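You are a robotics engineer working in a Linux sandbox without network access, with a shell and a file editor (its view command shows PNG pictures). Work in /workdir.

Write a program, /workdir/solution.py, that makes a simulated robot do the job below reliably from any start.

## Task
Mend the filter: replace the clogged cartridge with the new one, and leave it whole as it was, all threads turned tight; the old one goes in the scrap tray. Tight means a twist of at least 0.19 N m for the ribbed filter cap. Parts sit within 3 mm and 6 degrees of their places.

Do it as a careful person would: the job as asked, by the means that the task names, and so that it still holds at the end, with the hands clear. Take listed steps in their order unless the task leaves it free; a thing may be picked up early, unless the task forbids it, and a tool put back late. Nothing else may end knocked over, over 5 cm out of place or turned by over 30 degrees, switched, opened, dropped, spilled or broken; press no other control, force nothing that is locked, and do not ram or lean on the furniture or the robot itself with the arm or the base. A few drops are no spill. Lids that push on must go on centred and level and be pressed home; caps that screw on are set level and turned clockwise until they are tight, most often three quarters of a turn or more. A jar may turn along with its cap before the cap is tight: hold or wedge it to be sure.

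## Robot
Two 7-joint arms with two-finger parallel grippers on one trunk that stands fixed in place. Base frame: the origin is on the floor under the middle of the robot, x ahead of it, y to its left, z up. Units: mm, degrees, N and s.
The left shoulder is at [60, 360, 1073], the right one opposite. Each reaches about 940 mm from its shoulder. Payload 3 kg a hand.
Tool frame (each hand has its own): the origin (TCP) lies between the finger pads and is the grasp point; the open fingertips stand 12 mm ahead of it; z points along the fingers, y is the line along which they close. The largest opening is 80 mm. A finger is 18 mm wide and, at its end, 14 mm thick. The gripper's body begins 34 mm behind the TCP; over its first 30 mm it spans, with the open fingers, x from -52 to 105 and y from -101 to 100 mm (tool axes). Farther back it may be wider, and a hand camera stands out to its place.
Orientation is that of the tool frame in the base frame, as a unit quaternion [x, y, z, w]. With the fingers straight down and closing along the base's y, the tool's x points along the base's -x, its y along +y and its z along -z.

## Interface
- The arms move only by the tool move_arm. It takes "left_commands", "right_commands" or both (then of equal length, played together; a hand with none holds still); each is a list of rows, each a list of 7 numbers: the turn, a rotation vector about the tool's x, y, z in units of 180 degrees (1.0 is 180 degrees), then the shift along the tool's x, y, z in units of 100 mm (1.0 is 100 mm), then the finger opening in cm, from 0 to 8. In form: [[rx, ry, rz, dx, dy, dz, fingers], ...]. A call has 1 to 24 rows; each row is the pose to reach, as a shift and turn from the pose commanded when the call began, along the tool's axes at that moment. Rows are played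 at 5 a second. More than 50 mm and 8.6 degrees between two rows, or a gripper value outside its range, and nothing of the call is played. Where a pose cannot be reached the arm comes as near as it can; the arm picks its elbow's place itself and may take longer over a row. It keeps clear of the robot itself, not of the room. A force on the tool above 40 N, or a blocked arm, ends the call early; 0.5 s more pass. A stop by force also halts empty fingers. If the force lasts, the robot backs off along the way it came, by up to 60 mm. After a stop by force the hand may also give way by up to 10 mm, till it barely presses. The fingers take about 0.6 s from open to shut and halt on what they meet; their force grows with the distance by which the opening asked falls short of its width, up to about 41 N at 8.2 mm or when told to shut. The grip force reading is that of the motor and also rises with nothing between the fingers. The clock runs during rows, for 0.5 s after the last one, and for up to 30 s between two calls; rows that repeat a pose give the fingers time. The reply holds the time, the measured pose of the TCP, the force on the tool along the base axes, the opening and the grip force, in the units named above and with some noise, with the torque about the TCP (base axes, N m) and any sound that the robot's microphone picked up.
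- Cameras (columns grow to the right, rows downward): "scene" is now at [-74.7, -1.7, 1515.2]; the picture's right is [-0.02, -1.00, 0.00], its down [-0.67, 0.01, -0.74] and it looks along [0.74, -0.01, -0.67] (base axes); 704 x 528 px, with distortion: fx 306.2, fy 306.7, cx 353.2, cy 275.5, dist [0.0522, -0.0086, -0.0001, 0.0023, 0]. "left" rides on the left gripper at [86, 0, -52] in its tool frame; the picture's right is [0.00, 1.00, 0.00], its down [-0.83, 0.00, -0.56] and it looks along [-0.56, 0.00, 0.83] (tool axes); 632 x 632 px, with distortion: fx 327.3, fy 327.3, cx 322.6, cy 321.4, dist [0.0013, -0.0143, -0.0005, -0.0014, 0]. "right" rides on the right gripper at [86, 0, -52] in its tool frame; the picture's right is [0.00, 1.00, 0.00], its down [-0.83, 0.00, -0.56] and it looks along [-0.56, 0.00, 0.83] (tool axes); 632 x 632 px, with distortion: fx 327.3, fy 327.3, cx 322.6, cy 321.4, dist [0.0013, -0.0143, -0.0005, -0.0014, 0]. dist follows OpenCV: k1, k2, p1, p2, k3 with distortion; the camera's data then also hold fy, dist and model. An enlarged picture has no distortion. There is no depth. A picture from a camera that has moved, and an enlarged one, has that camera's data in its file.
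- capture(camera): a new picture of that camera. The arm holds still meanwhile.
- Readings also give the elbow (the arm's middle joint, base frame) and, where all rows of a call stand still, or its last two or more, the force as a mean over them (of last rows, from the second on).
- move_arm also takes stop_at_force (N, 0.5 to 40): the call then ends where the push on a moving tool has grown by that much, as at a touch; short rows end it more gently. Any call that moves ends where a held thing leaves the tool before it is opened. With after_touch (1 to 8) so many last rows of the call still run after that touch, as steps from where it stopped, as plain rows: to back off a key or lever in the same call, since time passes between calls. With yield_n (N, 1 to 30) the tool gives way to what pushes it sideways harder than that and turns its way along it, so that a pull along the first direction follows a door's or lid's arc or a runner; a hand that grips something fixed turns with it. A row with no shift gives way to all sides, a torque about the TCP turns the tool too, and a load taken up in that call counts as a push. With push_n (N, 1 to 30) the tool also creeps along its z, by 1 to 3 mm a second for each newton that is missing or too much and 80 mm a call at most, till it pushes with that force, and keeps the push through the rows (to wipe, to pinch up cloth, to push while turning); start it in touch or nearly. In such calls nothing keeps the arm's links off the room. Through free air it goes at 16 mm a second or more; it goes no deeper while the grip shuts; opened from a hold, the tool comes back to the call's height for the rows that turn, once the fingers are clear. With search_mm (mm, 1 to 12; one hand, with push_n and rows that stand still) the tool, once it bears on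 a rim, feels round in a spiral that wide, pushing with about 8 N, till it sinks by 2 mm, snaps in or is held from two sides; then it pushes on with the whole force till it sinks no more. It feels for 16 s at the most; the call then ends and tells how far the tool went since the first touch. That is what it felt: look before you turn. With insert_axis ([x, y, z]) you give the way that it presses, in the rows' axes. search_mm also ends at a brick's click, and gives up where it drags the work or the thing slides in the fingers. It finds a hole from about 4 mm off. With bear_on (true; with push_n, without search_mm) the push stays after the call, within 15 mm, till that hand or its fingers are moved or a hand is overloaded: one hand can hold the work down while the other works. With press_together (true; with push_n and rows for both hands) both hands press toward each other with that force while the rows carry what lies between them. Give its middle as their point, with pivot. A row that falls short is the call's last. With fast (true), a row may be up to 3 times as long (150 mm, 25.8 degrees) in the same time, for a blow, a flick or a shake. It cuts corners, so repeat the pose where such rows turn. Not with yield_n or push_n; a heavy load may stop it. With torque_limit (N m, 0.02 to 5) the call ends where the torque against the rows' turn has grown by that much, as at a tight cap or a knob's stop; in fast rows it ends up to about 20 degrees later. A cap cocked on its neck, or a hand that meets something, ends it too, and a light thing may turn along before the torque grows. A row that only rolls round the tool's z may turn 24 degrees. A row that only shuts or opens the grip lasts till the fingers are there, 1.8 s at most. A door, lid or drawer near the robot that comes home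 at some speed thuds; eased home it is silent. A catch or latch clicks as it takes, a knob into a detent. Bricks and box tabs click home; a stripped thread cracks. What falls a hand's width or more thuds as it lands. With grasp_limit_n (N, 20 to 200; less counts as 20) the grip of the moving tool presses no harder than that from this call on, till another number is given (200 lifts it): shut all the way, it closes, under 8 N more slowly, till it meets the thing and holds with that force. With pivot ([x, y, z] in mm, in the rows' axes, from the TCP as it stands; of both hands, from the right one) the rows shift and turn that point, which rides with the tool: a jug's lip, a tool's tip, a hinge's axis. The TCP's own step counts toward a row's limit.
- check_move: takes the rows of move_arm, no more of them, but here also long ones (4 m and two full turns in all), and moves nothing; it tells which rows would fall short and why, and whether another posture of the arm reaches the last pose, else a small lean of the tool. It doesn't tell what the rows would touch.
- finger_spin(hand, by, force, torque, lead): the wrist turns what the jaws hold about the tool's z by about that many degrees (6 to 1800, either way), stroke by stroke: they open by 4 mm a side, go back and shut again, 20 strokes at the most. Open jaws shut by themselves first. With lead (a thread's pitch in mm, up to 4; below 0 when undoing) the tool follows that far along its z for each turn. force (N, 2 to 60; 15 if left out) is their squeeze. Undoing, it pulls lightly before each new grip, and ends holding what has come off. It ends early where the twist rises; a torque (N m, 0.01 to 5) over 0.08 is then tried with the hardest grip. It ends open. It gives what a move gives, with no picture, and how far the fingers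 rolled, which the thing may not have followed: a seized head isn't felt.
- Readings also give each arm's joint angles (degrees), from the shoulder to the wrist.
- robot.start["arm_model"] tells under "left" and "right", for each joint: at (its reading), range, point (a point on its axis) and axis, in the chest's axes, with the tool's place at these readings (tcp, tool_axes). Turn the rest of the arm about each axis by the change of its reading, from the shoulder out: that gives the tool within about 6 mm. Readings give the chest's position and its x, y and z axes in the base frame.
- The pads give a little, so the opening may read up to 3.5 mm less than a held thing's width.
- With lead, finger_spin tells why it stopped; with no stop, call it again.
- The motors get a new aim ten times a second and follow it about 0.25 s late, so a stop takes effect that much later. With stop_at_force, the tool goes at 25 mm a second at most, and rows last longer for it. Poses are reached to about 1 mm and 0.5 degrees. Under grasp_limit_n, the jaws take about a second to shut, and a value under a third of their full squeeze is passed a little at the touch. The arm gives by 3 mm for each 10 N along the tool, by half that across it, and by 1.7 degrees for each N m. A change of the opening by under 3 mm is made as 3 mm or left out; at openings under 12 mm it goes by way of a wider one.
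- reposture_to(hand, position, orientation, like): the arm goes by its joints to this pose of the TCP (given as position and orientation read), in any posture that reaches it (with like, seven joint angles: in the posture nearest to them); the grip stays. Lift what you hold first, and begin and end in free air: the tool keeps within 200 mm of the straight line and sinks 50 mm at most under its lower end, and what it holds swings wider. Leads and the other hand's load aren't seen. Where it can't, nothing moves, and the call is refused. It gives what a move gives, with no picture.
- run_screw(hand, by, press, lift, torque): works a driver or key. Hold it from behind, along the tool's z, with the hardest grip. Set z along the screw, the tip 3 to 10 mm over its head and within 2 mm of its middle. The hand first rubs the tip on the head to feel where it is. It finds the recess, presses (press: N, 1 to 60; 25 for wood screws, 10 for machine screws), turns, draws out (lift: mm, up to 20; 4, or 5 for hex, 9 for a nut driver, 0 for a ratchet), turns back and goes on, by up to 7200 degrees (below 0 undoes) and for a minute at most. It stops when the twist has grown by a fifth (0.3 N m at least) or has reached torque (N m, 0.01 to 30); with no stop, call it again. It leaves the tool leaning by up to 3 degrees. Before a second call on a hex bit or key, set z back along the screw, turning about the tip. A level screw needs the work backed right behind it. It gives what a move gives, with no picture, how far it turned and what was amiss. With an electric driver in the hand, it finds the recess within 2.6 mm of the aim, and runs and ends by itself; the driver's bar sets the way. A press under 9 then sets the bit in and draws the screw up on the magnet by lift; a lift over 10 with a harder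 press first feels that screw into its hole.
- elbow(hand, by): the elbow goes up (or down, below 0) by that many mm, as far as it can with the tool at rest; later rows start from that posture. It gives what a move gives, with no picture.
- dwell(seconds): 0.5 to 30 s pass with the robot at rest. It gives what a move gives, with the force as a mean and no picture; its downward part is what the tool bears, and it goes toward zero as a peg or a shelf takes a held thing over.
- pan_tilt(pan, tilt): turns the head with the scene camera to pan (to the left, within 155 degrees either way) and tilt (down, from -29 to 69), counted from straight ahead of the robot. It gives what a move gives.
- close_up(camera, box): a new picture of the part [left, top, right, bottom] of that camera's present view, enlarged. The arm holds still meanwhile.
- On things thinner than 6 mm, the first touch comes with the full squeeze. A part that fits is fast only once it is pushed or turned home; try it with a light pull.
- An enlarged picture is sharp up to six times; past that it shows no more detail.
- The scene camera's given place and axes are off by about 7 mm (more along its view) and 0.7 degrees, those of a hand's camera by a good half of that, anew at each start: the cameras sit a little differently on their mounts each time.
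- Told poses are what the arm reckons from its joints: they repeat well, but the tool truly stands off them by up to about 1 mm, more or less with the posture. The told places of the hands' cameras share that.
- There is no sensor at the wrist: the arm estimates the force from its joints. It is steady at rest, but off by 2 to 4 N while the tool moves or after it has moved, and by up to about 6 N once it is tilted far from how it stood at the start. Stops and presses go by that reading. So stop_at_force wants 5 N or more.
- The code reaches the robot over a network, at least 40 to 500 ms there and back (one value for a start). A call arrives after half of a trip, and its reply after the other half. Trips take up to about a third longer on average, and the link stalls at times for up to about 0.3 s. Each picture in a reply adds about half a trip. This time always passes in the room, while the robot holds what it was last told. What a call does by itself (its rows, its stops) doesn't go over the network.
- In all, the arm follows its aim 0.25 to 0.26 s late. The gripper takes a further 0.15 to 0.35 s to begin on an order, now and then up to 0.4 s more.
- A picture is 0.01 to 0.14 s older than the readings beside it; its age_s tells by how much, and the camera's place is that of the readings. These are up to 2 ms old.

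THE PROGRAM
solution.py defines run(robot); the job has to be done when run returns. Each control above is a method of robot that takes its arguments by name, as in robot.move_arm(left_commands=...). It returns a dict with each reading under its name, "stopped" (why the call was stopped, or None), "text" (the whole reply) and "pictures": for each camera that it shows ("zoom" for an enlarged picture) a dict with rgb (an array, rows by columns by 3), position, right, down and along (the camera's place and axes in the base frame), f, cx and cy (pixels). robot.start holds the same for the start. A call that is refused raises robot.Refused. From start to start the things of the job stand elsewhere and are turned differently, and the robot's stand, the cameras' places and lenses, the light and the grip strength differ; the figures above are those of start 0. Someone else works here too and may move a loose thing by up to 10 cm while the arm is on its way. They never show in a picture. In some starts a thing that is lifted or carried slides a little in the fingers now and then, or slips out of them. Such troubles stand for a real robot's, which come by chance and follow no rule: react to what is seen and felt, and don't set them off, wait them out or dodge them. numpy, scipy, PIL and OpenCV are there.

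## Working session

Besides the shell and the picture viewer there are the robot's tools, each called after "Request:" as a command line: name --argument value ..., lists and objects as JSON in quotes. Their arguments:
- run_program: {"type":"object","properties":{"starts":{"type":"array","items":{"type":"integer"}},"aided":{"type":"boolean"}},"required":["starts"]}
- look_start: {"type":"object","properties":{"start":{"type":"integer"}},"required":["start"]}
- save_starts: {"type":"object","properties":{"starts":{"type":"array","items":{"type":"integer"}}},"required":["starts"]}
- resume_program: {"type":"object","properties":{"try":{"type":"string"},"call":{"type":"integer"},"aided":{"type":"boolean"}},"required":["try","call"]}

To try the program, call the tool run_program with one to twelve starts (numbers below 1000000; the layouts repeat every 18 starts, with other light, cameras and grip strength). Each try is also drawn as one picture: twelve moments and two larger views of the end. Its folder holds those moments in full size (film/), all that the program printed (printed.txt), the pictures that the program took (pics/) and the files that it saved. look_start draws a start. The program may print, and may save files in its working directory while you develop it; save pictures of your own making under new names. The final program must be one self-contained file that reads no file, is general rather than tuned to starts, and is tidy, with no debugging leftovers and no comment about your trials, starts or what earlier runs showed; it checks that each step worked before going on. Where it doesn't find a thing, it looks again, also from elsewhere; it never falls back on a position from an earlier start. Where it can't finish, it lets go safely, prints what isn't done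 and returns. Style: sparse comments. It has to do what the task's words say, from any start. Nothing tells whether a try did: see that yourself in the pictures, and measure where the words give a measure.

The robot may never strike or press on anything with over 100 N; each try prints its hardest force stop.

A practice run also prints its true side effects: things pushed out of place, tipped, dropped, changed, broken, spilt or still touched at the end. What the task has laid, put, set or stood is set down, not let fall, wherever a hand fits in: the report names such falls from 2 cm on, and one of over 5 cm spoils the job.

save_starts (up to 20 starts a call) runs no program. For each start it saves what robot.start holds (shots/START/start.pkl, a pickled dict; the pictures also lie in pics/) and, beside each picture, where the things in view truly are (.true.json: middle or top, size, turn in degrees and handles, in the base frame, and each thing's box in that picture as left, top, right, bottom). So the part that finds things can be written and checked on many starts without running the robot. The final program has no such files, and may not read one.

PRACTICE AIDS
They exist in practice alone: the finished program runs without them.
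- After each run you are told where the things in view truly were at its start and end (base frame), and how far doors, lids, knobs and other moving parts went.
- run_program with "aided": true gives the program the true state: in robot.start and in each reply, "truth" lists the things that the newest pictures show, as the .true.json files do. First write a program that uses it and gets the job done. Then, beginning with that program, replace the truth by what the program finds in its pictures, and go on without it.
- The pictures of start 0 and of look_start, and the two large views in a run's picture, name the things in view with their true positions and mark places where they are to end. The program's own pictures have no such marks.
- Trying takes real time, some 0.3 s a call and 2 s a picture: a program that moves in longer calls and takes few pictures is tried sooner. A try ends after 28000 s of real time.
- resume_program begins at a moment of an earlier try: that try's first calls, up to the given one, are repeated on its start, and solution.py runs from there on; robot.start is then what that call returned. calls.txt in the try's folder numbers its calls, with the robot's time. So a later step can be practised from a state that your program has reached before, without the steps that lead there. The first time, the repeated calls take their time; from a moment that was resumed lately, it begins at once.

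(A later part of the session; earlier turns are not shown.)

View /tmp/m.png

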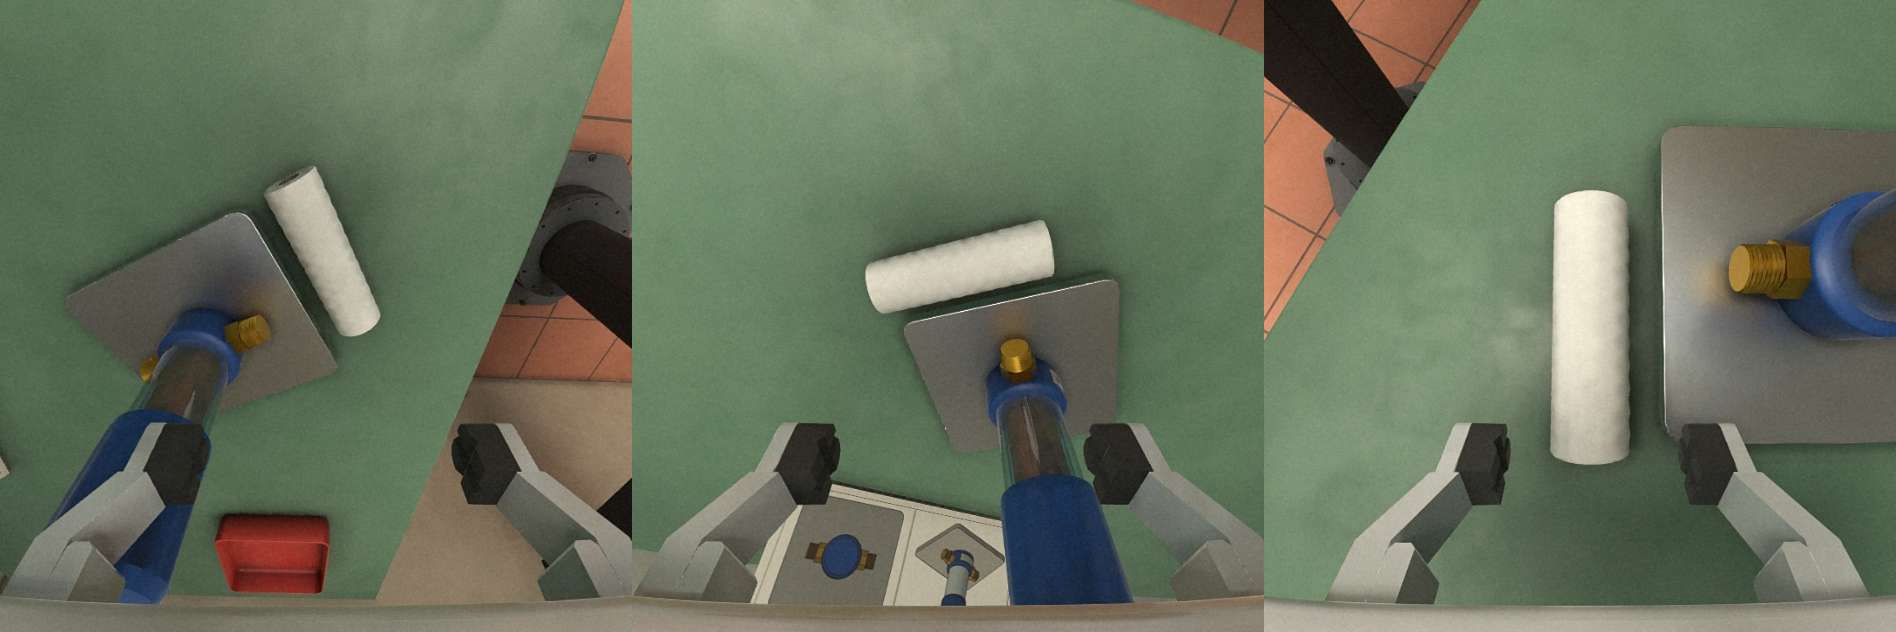

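```bash
cd /workdir/dev; ls -la; wc -l *.py; cat build.sh; cat a_head.py; cat d_arm.py
```

```text
total 268
drwxr-xr-x 2 agent agent  4096 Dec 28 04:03 .
drwxr-xr-x 8 agent agent  4096 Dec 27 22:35 ..
-rw-r--r-- 1 agent agent  1333 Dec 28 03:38 a_head.py
-rw-r--r-- 1 agent agent  5113 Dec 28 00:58 b_shapes.py
-rwxr-xr-x 1 agent agent   369 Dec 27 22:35 build.sh
-rw-r--r-- 1 agent agent 11003 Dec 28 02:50 c_vision.py
-rw-r--r-- 1 agent agent  1074 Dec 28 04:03 calls.py
-rw-r--r-- 1 agent agent  1112 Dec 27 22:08 colstat.py
-rw-r--r-- 1 agent agent  7936 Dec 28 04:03 d_arm.py
-rw-r--r-- 1 agent agent 10753 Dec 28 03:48 e_world.py
-rw-r--r-- 1 agent agent   721 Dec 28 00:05 elb.py
-rw-r--r-- 1 agent agent 25359 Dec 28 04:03 f_hands.py
-rw-r--r-- 1 agent agent 68969 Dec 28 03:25 final_v1.txt
-rw-r--r-- 1 agent agent 13243 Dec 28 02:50 g_job.py
-rw-r--r-- 1 agent agent  1602 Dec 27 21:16 kin.py
-rw-r--r-- 1 agent agent  2489 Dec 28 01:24 lv.py
-rw-r--r-- 1 agent agent   550 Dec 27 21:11 mont.py
-rw-r--r-- 1 agent agent   472 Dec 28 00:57 q5.py
-rw-r--r-- 1 agent agent  1429 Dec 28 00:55 slides.py
-rw-r--r-- 1 agent agent   854 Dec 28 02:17 slip.py
-rw-r--r-- 1 agent agent   199 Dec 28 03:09 strip.py
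-rw-r--r-- 1 agent agent   183 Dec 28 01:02 sub.py
-rw-r--r-- 1 agent agent   898 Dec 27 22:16 t1.py
-rw-r--r-- 1 agent agent  1960 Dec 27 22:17 t2.py
-rw-r--r-- 1 agent agent   625 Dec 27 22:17 t3.py
-rw-r--r-- 1 agent agent   997 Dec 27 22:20 t4.py
-rw-r--r-- 1 agent agent   622 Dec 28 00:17 t5.py
-rw-r--r-- 1 agent agent  1156 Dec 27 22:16 tv.py
-rw-r--r-- 1 agent agent  2696 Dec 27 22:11 x1.py
-rw-r--r-- 1 agent agent   704 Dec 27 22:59 x2.py
-rw-r--r-- 1 agent agent   165 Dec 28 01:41 x_cfg.py
-rw-r--r-- 1 agent agent  1611 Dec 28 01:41 x_drop.py
-rw-r--r-- 1 agent agent    27 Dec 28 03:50 x_modes.py
-rw-r--r-- 1 agent agent  1934 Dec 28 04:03 x_push.py
-rw-r--r-- 1 agent agent  2803 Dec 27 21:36 xlib.py
-rw-r--r-- 1 agent agent  3265 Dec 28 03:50 z_dev.py
    53 a_head.py
   111 b_shapes.py
   234 c_vision.py
    11 calls.py
    16 colstat.py
   156 d_arm.py
   211 e_world.py
    11 elb.py
   478 f_hands.py
   299 g_job.py
    27 kin.py
    42 lv.py
    12 mont.py
    11 q5.py
    24 slides.py
    12 slip.py
     5 strip.py
     7 sub.py
    18 t1.py
    36 t2.py
    14 t3.py
    12 t4.py
    10 t5.py
    18 tv.py
    37 x1.py
    17 x2.py
     3 x_cfg.py
    31 x_drop.py
     1 x_modes.py
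    36 x_push.py
    48 xlib.py
    56 z_dev.py
  2057 total
#!/bin/sh
# build.sh [dev|final]
cd /workdir/dev
if [ "$1" = final ]; then
  cat a_head.py b_shapes.py c_vision.py d_arm.py e_world.py f_hands.py g_job.py | python3 strip.py > ../solution.py
else
  cat a_head.py b_shapes.py c_vision.py d_arm.py e_world.py f_hands.py g_job.py z_dev.py $2 > ../solution.py
fi
python3 -m py_compile ../solution.py && wc -l ../solution.py
"""Replaces the clogged cartridge of the washer filter. Units: mm, degrees, N."""
import itertools
import math
from collections import Counter, namedtuple

import cv2
import numpy as np
from scipy.spatial.transform import Rotation

UP = np.array([0.0, 0.0, 1.0])
norm = np.linalg.norm


def unit(v):
    return v / np.maximum(norm(v, axis=-1, keepdims=True), 1e-9)


def turn(vector):
    return Rotation.from_rotvec(vector, degrees=True).as_matrix()


def rotvec(rotation):
    return Rotation.from_matrix(rotation).as_rotvec(degrees=True)


def angle(a, b):
    return math.degrees(math.acos(np.clip(a @ b, -1, 1)))


def frame(axis):
    """Axes with z along the given one and y level."""
    y = unit(np.cross(UP, axis)) if norm(axis[:2]) > 1e-4 else np.array([0.0, 1.0, 0.0])
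    return np.column_stack([np.cross(y, axis), y, axis])


def swing(a, b):
    """The shortest rotation vector that takes direction a to b."""
    return unit(np.cross(a, b)) * angle(a, b)


def pointing(yaw, tilt=0.0):
    """Tool axes with the fingers down, leaning by tilt toward the direction yaw."""
    return turn(UP * yaw) @ turn([0, -tilt, 0]) @ np.diag([-1.0, 1.0, -1.0])


def ramp(x, low, high):
    return np.clip((x - low) / (high - low), 0, 1)


class Trouble(Exception):
    """A step did not work out and has to be tried afresh."""


# ---------------------------------------------------------------- arms

def pose_for(grip, part, axes):
    """The tool pose, close to those axes, that has the part where grip has it in the tool's axes."""
    axes = turn(swing(axes @ grip.axis, part.axis)) @ axes
    return part.foot - axes @ grip.foot, axes


class Arm:
    def __init__(self, robot, side):
        self.robot, self.side = robot, side
        self.model = {k: np.array(v, float) for k, v in robot.start["arm_model"][side].items()}
        self.chest = np.array(robot.start["chest position"], float)
        self.shoulder = self.chest + self.model["point"][0]
        self.wrist_sense = np.sign(self.model["axis"][6] @ self.model["tool_axes"][2])
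        self.camera = Camera(side)
        self.opening = 80.0
        self.held = self.held_width = None
        self.read(robot.start)
        self.aim = self.position, self.axes

    def read(self, reply):
        self.position, self.joints, self.torque, self.width, quaternion = (
            np.array(reply[f"{self.side}_{k}"], float)
            for k in ("position", "joint angles", "ft_torque", "grip_width", "orientation"))
        self.axes = Rotation.from_quat(quaternion).as_matrix()
        return reply

    def bearing(self, point):
        x, y = (point - self.shoulder)[:2]
        return math.degrees(math.atan2(y, x))

    def links(self, joints):
        """The joints' axes and points, and the tool's pose, at those angles."""
        m, rotation, shift, lines = self.model, np.eye(3), self.chest, []
        for axis, point, step in zip(m["axis"], m["point"], turn(unit(m["axis"]) * (joints - m["at"])[:, None])):
            lines.append((rotation @ axis, rotation @ point + shift))
            rotation, shift = rotation @ step, shift + rotation @ (point - step @ point)
        return *np.swapaxes(lines, 0, 1), rotation @ m["tcp"] + shift, rotation @ m["tool_axes"].T

    def forearm(self, joints):
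        """Points along the forearm and along the bar on its inner side."""
        spins, points = self.links(joints)[:2]
        line = np.linspace(*points[3:5], 10)
        return np.vstack([line, line[5:] - math.copysign(58, self.shoulder[1]) * spins[5]])

    def solve(self, position, axes):
        """Joint angles for a tool pose, or None where it is not comfortably within reach."""
        m = self.model
        if norm(position - 207 * axes[:, 2] - self.shoulder) > 825:
            return None
        q = m["at"] * [1, 1, 0, 1, 0, 1, 1]
        for _ in range(40):
            spins, points, tool, tool_axes = self.links(q)
            miss = np.r_[position - tool, 250 * np.radians(rotvec(axes @ tool_axes.T))]
            if norm(miss) < 0.5:
                break
            jacobian = np.hstack([np.cross(spins, tool - points), 250 * spins]).T * [1, 1, 0.3, 1, 1, 1, 1]
            step = np.degrees(jacobian.T @ np.linalg.solve(jacobian @ jacobian.T + 100 * np.eye(6), miss))
            step *= [1, 1, 0.3, 1, 1, 1, 1]
            q += step * min(1, 25 / abs(step).max())
        low, high = m["range"].T
        q[6] = (q[6] - low[6] + 16) % 360 + low[6] - 16
        margin = np.array([8, 8, 8, 6, 8, 8, 25])
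        return q if norm(miss) < 0.5 and q[3] > 26 and ((q > low + margin) & (q < high - margin)).all() else None

    def commands(self, steps):
        """steps: (rotation vector, shift) in the tool's axes."""
        rows = [[*map(float, np.r_[np.divide(w, 180), np.divide(d, 100)]), self.opening / 10] for w, d in steps]
        return {self.side + "_commands": rows}

    def play(self, steps, **options):
        """Returns whether the move ended early."""
        reply = self.read(self.robot.move_arm(**self.commands(steps), **options))
        (position, axes), (rotation, shift) = self.aim, steps[-1]
        position, axes = position + axes @ shift, axes @ turn(rotation)
        stopped = bool(reply["stopped"]) or "out of reach" in reply["text"]
        trust = 1 if stopped else 0.3 if norm(shift) > 10 else 0
        self.aim = (position + trust * (self.position - position),
                    axes @ turn(trust * rotvec(axes.T @ self.axes)))
        if self.held and ("left the tool" in reply["text"] or self.width < self.held_width - 6):
            name, self.held = self.held.shape.name, None
            raise Trouble(f"the {name} slipped out of the fingers")
        if "out of reach" in reply["text"] and "stop_at_force" not in options:
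            raise Trouble(f"the {self.side} arm fell short")
        return stopped

    def jaws(self, opening, **options):
        if opening > 0:
            self.held = None
        self.opening = float(min(opening, 80))
        self.play([(0 * UP, 0 * UP)] * 2, **options)

    def way(self, position, axes):
        """The swing and the roll to those axes; the roll goes the way that the wrist allows."""
        relative = self.aim[1].T @ axes
        lean = swing(UP, relative[:, 2])
        roll = rotvec(turn(-lean) @ relative)[2]
        goal = self.solve(position, axes) if abs(roll) > 25 else None
        if goal is not None:
            roll += 360 * round(((goal[6] - self.joints[6]) * self.wrist_sense - roll) / 360)
        return lean, roll

    def move(self, position, axes=None, step=None, **options):
        """Goes straight to a pose by that many mm a row; by default, more gently with a load."""
        axes, step = self.aim[1] if axes is None else axes, step or (15 if self.held else 30)
        while True:
            shift = (position - self.aim[0]) @ self.aim[1]
            lean, roll = self.way(position, axes)
            rows = max(norm(shift) / step, math.hypot(norm(lean), roll) / 6)
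            share = min(1.0, 18 / max(rows, 1), 120 / max(abs(roll), 1))
            t = np.linspace(0, 1, math.ceil(rows * share * 1.2) + 1 + (rows < 1))[1:]
            steps = [(rotvec(turn(lean * k) @ turn(UP * roll * k)), shift * k)
                     for k in share * (t - np.sin(2 * np.pi * t) / 25)]
            stopped = self.play(steps + steps[-1:] * 2, **options)
            if stopped and not options:
                raise Trouble(f"the {self.side} arm was stopped")
            if stopped or share == 1:
                return stopped

    def rise(self, distance, step=15.0, **options):
        return self.move(self.aim[0] + UP * distance, step=step, **options)

    def can_follow(self, poses):
        steps = [(rotvec(self.aim[1].T @ axes), (position - self.aim[0]) @ self.aim[1]) for position, axes in poses]
        return "fall short" not in self.robot.check_move(**self.commands(steps))["text"]

    def reposture(self, position, axes):
        """Goes by the joints to a pose, into the usual posture with the elbow on top."""
        joints = self.solve(position, axes)
        if joints is not None and abs(joints - self.joints).max() > 3:
            self.read(self.robot.reposture_to(hand=self.side, position=position.tolist(), like=joints.tolist(),
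                                              orientation=Rotation.from_matrix(axes).as_quat().tolist()))
            self.aim = self.position, self.axes

    def roll(self, degrees, advance=0.0, rate=18.0, **options):
        t = np.linspace(0, 1, math.ceil(abs(degrees) / rate) + 1)[1:]
        return self.play([(UP * degrees * k, UP * advance * k) for k in np.r_[t, 1]], **options)

    @property
    def twist(self):
        """The torque with which the tool's clockwise roll is resisted."""
        return -self.torque @ self.axes[:, 2]

    @property
    def load(self):
        return Part(self.held.shape, self.position + self.axes @ self.held.foot, self.axes @ self.held.axis)

    def hold(self, part):
        self.held = Part(part.shape, (part.foot - self.position) @ self.axes, part.axis @ self.axes)

    def look(self):
        picture = self.robot.capture(camera=self.side)["pictures"][self.side]
        return View(self.camera, picture, (self.position, self.axes, self.width))
```

```bash
cd /workdir/dev; cat e_world.py; cat b_shapes.py
```

```text
# ---------------------------------------------------------------- the bench

TRAY, TRAY_FLOOR = np.array([100.0, 75.0, 35.0]), 4.0
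CARD = np.array([134.0, 210.0, 265.0])
CELL = 5.0
GRID = np.stack(np.meshgrid(np.arange(250, 1300, CELL), np.arange(-900, 900, CELL), indexing="ij"), -1)
Slab = namedtuple("Slab", "origin axes")


def resting(shape, place, floor, lean=0.0, heading=0.0):
    """The shape with its middle over that place, lying on the floor at that lean."""
    axis = turn(UP * heading) @ turn([0, lean, 0]) @ UP
    r, h = shape.corners.T
    lowest = (h * axis[2] - r * norm(axis[:2])).min()
    return Part(shape, np.r_[place[:2] - axis[:2] * shape.height / 2, floor - lowest], axis)


def from_cylinder(points, foot, axis, radius, height):
    h = (points - foot) @ axis
    r = norm(points - foot - h[..., None] * axis, axis=-1)
    return from_box(np.stack([r - radius, abs(h - height / 2) - height / 2], -1))


def from_part(points, part):
    return from_cylinder(points, part.foot, part.axis, part.shape.radius, part.shape.height)


def from_box(beyond):
    return norm(np.maximum(beyond, 0), axis=-1) + np.minimum(beyond.max(-1), 0)


def finger_points(opening):
    return np.array([(x, s * (opening / 2 + y + (0.8 * max(-z - 5, 0) if y else 0)), z) for s in (-1, 1)
                     for x in (-9, 0, 9) for y in (0, 7, 14) for z in (12, 4, -4, -12, -22, -32)])


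PALM = np.array([(x, y, z) for x in np.linspace(-52, 105, 12) for z in (-34, -50, -66, -85)
                 for y in np.linspace(-1, 1, 15) * np.interp(x, [35, 105], [101, 26])]
                + [(65 * math.cos(a), 65 * math.sin(a), z) for a in np.arange(0, 6.2, 0.5)
                   for z in (-120, -160, -200, -240)])


class Bench:
    """Where things were last seen, and the room they leave."""

    def __init__(self):
        self.level = 740.0
        self.top = self.free = self.tray = self.card = None
        self.sides = -np.inf, np.inf
        self.parts, self.last_seen, self.missing = {}, {}, set()

    def note(self, part):
        for shape, height in part.shape.members.items():
            self.parts[shape] = self.last_seen[shape] = part.carrying(shape, height)
            self.missing.discard(shape)
        return part

    def forget(self, part):
        for shape in part.shape.members:
            self.parts.pop(shape, None)

    def others(self, part):
        return [other for shape, other in self.parts.items() if shape not in part.shape.members]

    def whole(self, part):
        """The part together with all that stands on it."""
        shape = part.shape
        for other in self.others(part):
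            if norm((other.middle - part.top)[:2]) < 28 and other.foot[2] > part.foot[2] + 20 and (
                    other.top[2] > part.top[2]):
                shape = shape.under(other.shape, (other.foot - part.foot) @ part.axis)
        return part._replace(shape=shape)

    def chart(self, view):
        pixels = view.project(np.dstack([GRID, np.full(GRID.shape[:2], self.level)]))
        green = np.uint8((sample(view.classes[..., GREEN].copy(), pixels) > 0.4) & view.shows(pixels))
        green = cv2.morphologyEx(cv2.medianBlur(green, 3), cv2.MORPH_OPEN, np.ones((3, 3), np.uint8))
        outline = max(cv2.findContours(green, cv2.RETR_EXTERNAL, cv2.CHAIN_APPROX_SIMPLE)[0], key=cv2.contourArea)
        top = cv2.fillConvexPoly(0 * green, cv2.convexHull(outline), 1)
        self.top, self.free = (cv2.distanceTransform(m, cv2.DIST_L2, 5) * CELL for m in (top, green & top))
        self.sides = np.percentile(GRID[top > 0, 1], (1, 99)) + (-70, 70)

    def find_tray(self, view):
        floor = np.dstack([GRID, np.full(GRID.shape[:2], self.level + TRAY[2] * 0.7)])
        pixels = view.project(floor)
        red = (sample(view.classes[..., RED].copy(), pixels) > 0.5) & view.shows(pixels) & (self.top > 0)
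        red = cv2.morphologyEx(np.uint8(red), cv2.MORPH_OPEN, np.ones((2, 2), np.uint8))
        if red.sum() * CELL ** 2 < 1.5 * TRAY[0] * TRAY[1]:
            return False
        centre, size, heading = cv2.minAreaRect(np.float32(GRID[red > 0]))
        if abs(np.sort(size)[::-1] / 2 - TRAY[:2] - 4).max() > 16:
            return False
        self.tray = Slab(np.r_[centre, self.level], turn(UP * (heading + 90 * (size[0] < size[1]))))
        return True

    def find_card(self, view):
        t = np.linspace(0, 1, 24)[:, None]
        corners = [CARD * c for c in ([0, -1, 0], [0, 1, 0], [1, 1, 1], [1, -1, 1])]
        sides = [(corners[0], corners[1], -unit(CARD * [1, 0, 1])),
                 (corners[1], corners[2], [0, 1, 0]), (corners[0], corners[3], [0, -1, 0])]
        points = np.vstack([a + t * (b - a) for a, b, _ in sides])
        normals = np.vstack([0 * t + n for _, _, n in sides])
        places = GRID[::3, ::3][self.top[::3, ::3] > 100]
        places, headings, reach = np.c_[places, np.full(len(places), self.level)], np.arange(-45, 46, 5), 14
        for _ in range(2):
            tried = []
            for heading in headings:
                axes = turn(UP * heading)
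                edges = Edges(points @ axes.T + places.mean(0), normals @ axes.T,
                              np.full(len(points), WHITE), np.ones(len(points), bool))
                scores = view.match(edges, places - places.mean(0), reach)
                tried.append((scores.max(), heading, places[scores.argmax()]))
            score, heading, place = max(tried, key=lambda t: t[0])
            places = place + [(x, y, 0) for x in range(-18, 19, 3) for y in range(-18, 19, 3)]
            headings, reach = heading + np.arange(-4, 5), 5
        if score > 0.35:
            self.card = Slab(place, turn(UP * heading))

    def in_filter(self, part):
        return norm((part.middle - self.parts[BODY].foot)[:2]) < 28

    def in_tray(self, point, margin=0.0):
        if not self.tray:
            return np.zeros(point.shape[:-1], bool)
        return (abs((point - self.tray.origin) @ self.tray.axes)[..., :2] < TRAY[:2] - margin).all(-1)

    def clearance(self, points, ignore=()):
        """The least distance of the points from the table and from all else."""
        return np.minimum(points[..., 2].min(-1) - self.level + 4, self.distance(points, ignore))

    def distance(self, points, ignore=()):
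        """The least distance of the points from what stands on the table and from a wall beside it."""
        gaps = [points[..., 1] - self.sides[0], self.sides[1] - points[..., 1]]
        for shape, part in self.parts.items():
            if shape not in ignore:
                gaps.append(from_part(points, part))
            if shape is BODY:
                gaps.append(from_cylinder(points, part.foot, UP, 62, 38))
                gaps.append(from_cylinder(points, part.foot, UP, 90, 6))
            # A missing part may hang on the filter.
            if shape is BODY and self.missing:
                gaps.append(from_cylinder(points, part.top, UP, 62, 95))
        if self.tray:
            p = (points - self.tray.origin) @ self.tray.axes
            wall = abs(from_box(abs(p[..., :2]) - TRAY[:2] + 2)) - 4
            gaps.append(from_box(np.stack([wall, p[..., 2] - TRAY[2]], -1)))
        if self.card:
            gaps.append(self.from_card(points) - 5)
        return np.min(gaps, axis=0).min(-1)

    def from_card(self, points):
        p = (points - self.card.origin) @ self.card.axes
        face = p @ unit(np.array([-CARD[2], 0, CARD[0]]))
        return from_box(np.stack([face, abs(p[..., 1]) - CARD[1], p[..., 2] - CARD[2]], -1))

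    def room_for(self, part):
        """Whether no other known thing takes up the part's place."""
        others = [] if BODY in part.shape.members else self.others(part)
        return (all(from_part(part.middle, other) > 0 for other in others)
                and (not self.card or self.from_card(part.middle) > -15))

    def from_edge(self, point):
        return self.top[tuple(np.clip((point[:2] - GRID[0, 0]) // CELL, 0, np.add(self.top.shape, -1)).astype(int))]

    def free_places(self, near):
        """Places on the bare table, well away from its edge, the nearest first."""
        places, room = GRID[::6, ::6], np.minimum(self.top[::6, ::6] - 30, self.free[::6, ::6] + 15)
        cost = norm(places - near[:2], axis=-1) - 2 * np.minimum(room, 110)
        return places[room > 60][np.argsort(cost[room > 60])]

    def spot(self, view, shape, near=None, leans=None):
        """The best matches, as (merit, part), of the shape resting on the table in this view."""
        places = GRID[self.top > 0]
        if near is not None:
            places = places[norm(places - near[:2], axis=1) < 150]
        places = np.c_[places, np.zeros(len(places))]
        places[:, 2] = TRAY_FLOOR * self.in_tray(places)
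        others = self.others(Part(shape, None, None))
        tint = view.classes[..., shape.pieces[0][0]].copy()
        hits = []
        for lean in leans or shape.leans:
            span = 1 if lean % 180 == 0 else 180 if shape in (NEW, OLD) else 360
            for heading in np.arange(0, span, 1100 / shape.height):
                part = resting(shape, np.zeros(2), self.level, lean, heading)
                shifts = places
                for height in (0.25, 0.8) if shape.height > 120 else (0.3, 0.5, 0.7):
                    pixels = view.project(part.point(height * shape.height) + shifts)
                    i, j = np.clip(pixels + 0.5, 0, view.size - 1).astype(int).T
                    keep = view.shows(pixels) & ((tint[j, i] > 0.3) | (height == 0.25))
                    shifts = shifts[keep]
                squares = shifts[:, 0] // 80 * 100 + shifts[:, 1] // 80
                for square in np.unique(squares):
                    group = shifts[squares == square]
                    here = part.shifted(group.mean(0))
                    scores = view.match(view.edges(here, spacing=5), group - group.mean(0), 4)
                    hits.append((scores.max(), part.shifted(group[scores.argmax()])))
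        found = []
        for score, part in sorted(hits, key=lambda h: -h[0]):
            twins = [p for _, p in found if norm(p.middle - part.middle) < 30]
            if score < 0.3 or len(found) >= 6:
                break
            alike = [p for p in twins if abs(p.lean - part.lean) < 15]
            if len(alike) < 2 and all(angle(p.axis, part.axis) > 50 for p in alike) and (
                    near is not None or len(twins) < 3):
                lean = 8 if part.lean % 180 > 1 else 0.1
                part = fit([view], part, others, (8, 8, 2, lean, lean), (5, 3, 2))
                if self.room_for(part):
                    found.append((merit(view, part, others, 1.5), part))
        return sorted(found, key=lambda f: -f[0])


# ---------------------------------------------------------------- shapes

class Shape:
    """A round solid made of pieces: (colour, outline as (radius, height) pairs).
    leans: the angles from upright at which it can rest on a table."""

    def __init__(self, name, leans, *pieces):
        self.name, self.leans = name, leans
        self.members = {self: 0.0}
        self.pieces = [(colour, np.array(line, float)) for colour, line in pieces]
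        self.corners = np.vstack([line for _, line in self.pieces])
        self.radius, self.height = self.corners.max(0)
        self.section = np.zeros((int(self.height * 4) + 24, int(self.radius * 4) + 24), np.uint8)
        for _, line in self.pieces:
            cv2.fillPoly(self.section, [np.int32(np.round(line * 4) + [0, 12])], 1)
        self.section = cv2.erode(self.section, np.ones((5, 5), np.uint8)) > 0

    def under(self, other, height):
        """This shape and another that stands on it at that height, taken as one."""
        both = Shape(self.name, (0,), *self.pieces, *[(c, line + [0, height]) for c, line in other.pieces])
        both.members = {**self.members, other: height}
        return both


class Part(namedtuple("Part", "shape foot axis")):
    """A shape somewhere in the room."""

    def point(self, height):
        return self.foot + height * self.axis

    @property
    def middle(self):
        return self.point(self.shape.height / 2)

    @property
    def top(self):
        return self.point(self.shape.height)

    @property
    def lean(self):
        return angle(self.axis, UP)

    def shifted(self, shift):
        return self._replace(foot=self.foot + shift)

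    def flipped(self):
        return Part(self.shape, self.top, -self.axis)

    def carrying(self, shape, height):
        return Part(shape, self.point(height), self.axis)

    def surface(self):
        """A few points all over the outside."""
        a = np.arange(0, 6.2, np.pi / 6)
        ring = np.column_stack([np.cos(a), np.sin(a)]) @ frame(self.axis).T[:2] * self.shape.radius
        return np.vstack([self.point(h) + ring for h in np.linspace(0, self.shape.height, 4)])

    def contains(self, points):
        d = points - self.foot
        h = d @ self.axis
        r = np.sqrt(np.maximum(np.einsum("...i,...i", d, d) - h * h, 0))
        rows, columns = self.shape.section.shape
        return self.shape.section[np.clip(h * 4 + 12.5, 0, rows - 1).astype(int),
                                  np.minimum(r * 4 + 0.5, columns - 1).astype(int)]

    def edges(self, eye, spacing):
        """Points on the rims and flanks as seen from eye, with their tangents and colours."""
        axes = frame(self.axis)
        e = (eye - self.foot) @ axes
        bearing, distance = math.atan2(e[1], e[0]), max(math.hypot(e[0], e[1]), 1e-6)
        points, tangents, colours = [], [], []
        for colour, line in self.shape.pieces:
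            if colour is None:
                continue
            before = sum(map(len, points))
            for r, h in line[line[:, 0] > 0]:
                a = bearing + np.linspace(0, 2 * np.pi, int(6.3 * r / spacing) + 6, endpoint=False)
                points.append(np.column_stack([r * np.cos(a), r * np.sin(a), np.full_like(a, h)]))
                tangents.append(np.column_stack([-np.sin(a), np.cos(a), 0 * a]))
            for (r0, h0), (r1, h1) in zip(line, line[1:]):
                if h1 - h0 < 3:
                    continue
                cosine = (r0 + (r1 - r0) / (h1 - h0) * (e[2] - h0)) / distance
                for side in (-1, 1) if abs(cosine) < 1 else ():
                    a = bearing + side * math.acos(cosine)
                    p, q = (np.array([r * math.cos(a), r * math.sin(a), h]) for r, h in ((r0, h0), (r1, h1)))
                    t = np.linspace(0, 1, int((h1 - h0) / spacing) + 3)[1:-1, None]
                    points.append(p + t * (q - p))
                    tangents.append(0 * t + unit(q - p))
            colours += [colour] * (sum(map(len, points)) - before)
        return np.vstack(points) @ axes.T + self.foot, np.vstack(tangents) @ axes.T, np.array(colours)


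BLUE, WHITE, BROWN, BLACK, RED, GREEN = range(6)
CARTRIDGE_OUTLINE = [(6.5, 0), (16.8, 0.5), (16.8, 107.3), (6.5, 108.1)]
NEW = Shape("new cartridge", (0, 90), (WHITE, CARTRIDGE_OUTLINE))
OLD = Shape("old cartridge", (0, 90), (BROWN, CARTRIDGE_OUTLINE))
CAP = Shape("cap", (0, 90, 180),
            (BLUE, [(23, 0), (27.1, 0), (27.1, 60), (23.8, 66), (0, 66), (0, 63), (22.9, 63)]))
STOPPER = Shape("stopper", (0, 37, 120, 180),
                (BLACK, [(0, 0), (5.7, 0), (5.7, 8), (16.3, 8.1), (16.2, 12), (7.9, 12.1), (7.8, 26.7), (0, 27)]))
BODY = Shape("filter", (0,),
             (BLUE, [(0, 10), (28.2, 10), (28.2, 40.5), (0, 41)]),
             (None, [(0, 0), (22, 0), (22, 105), (0, 105)]),
             (BLUE, [(19.6, 105.2), (26.8, 105.1), (26.9, 108.9), (22.1, 109), (22.1, 124.7), (20.1, 125.1)]))
# Heights of the parts' feet in the whole filter.
SEATS = {OLD: 43.0, NEW: 43.0, STOPPER: 143.0, CAP: 109.0}
THREAD, PITCH = 9.0, 3.0
CLOSED = BODY.under(CAP, SEATS[CAP])
```

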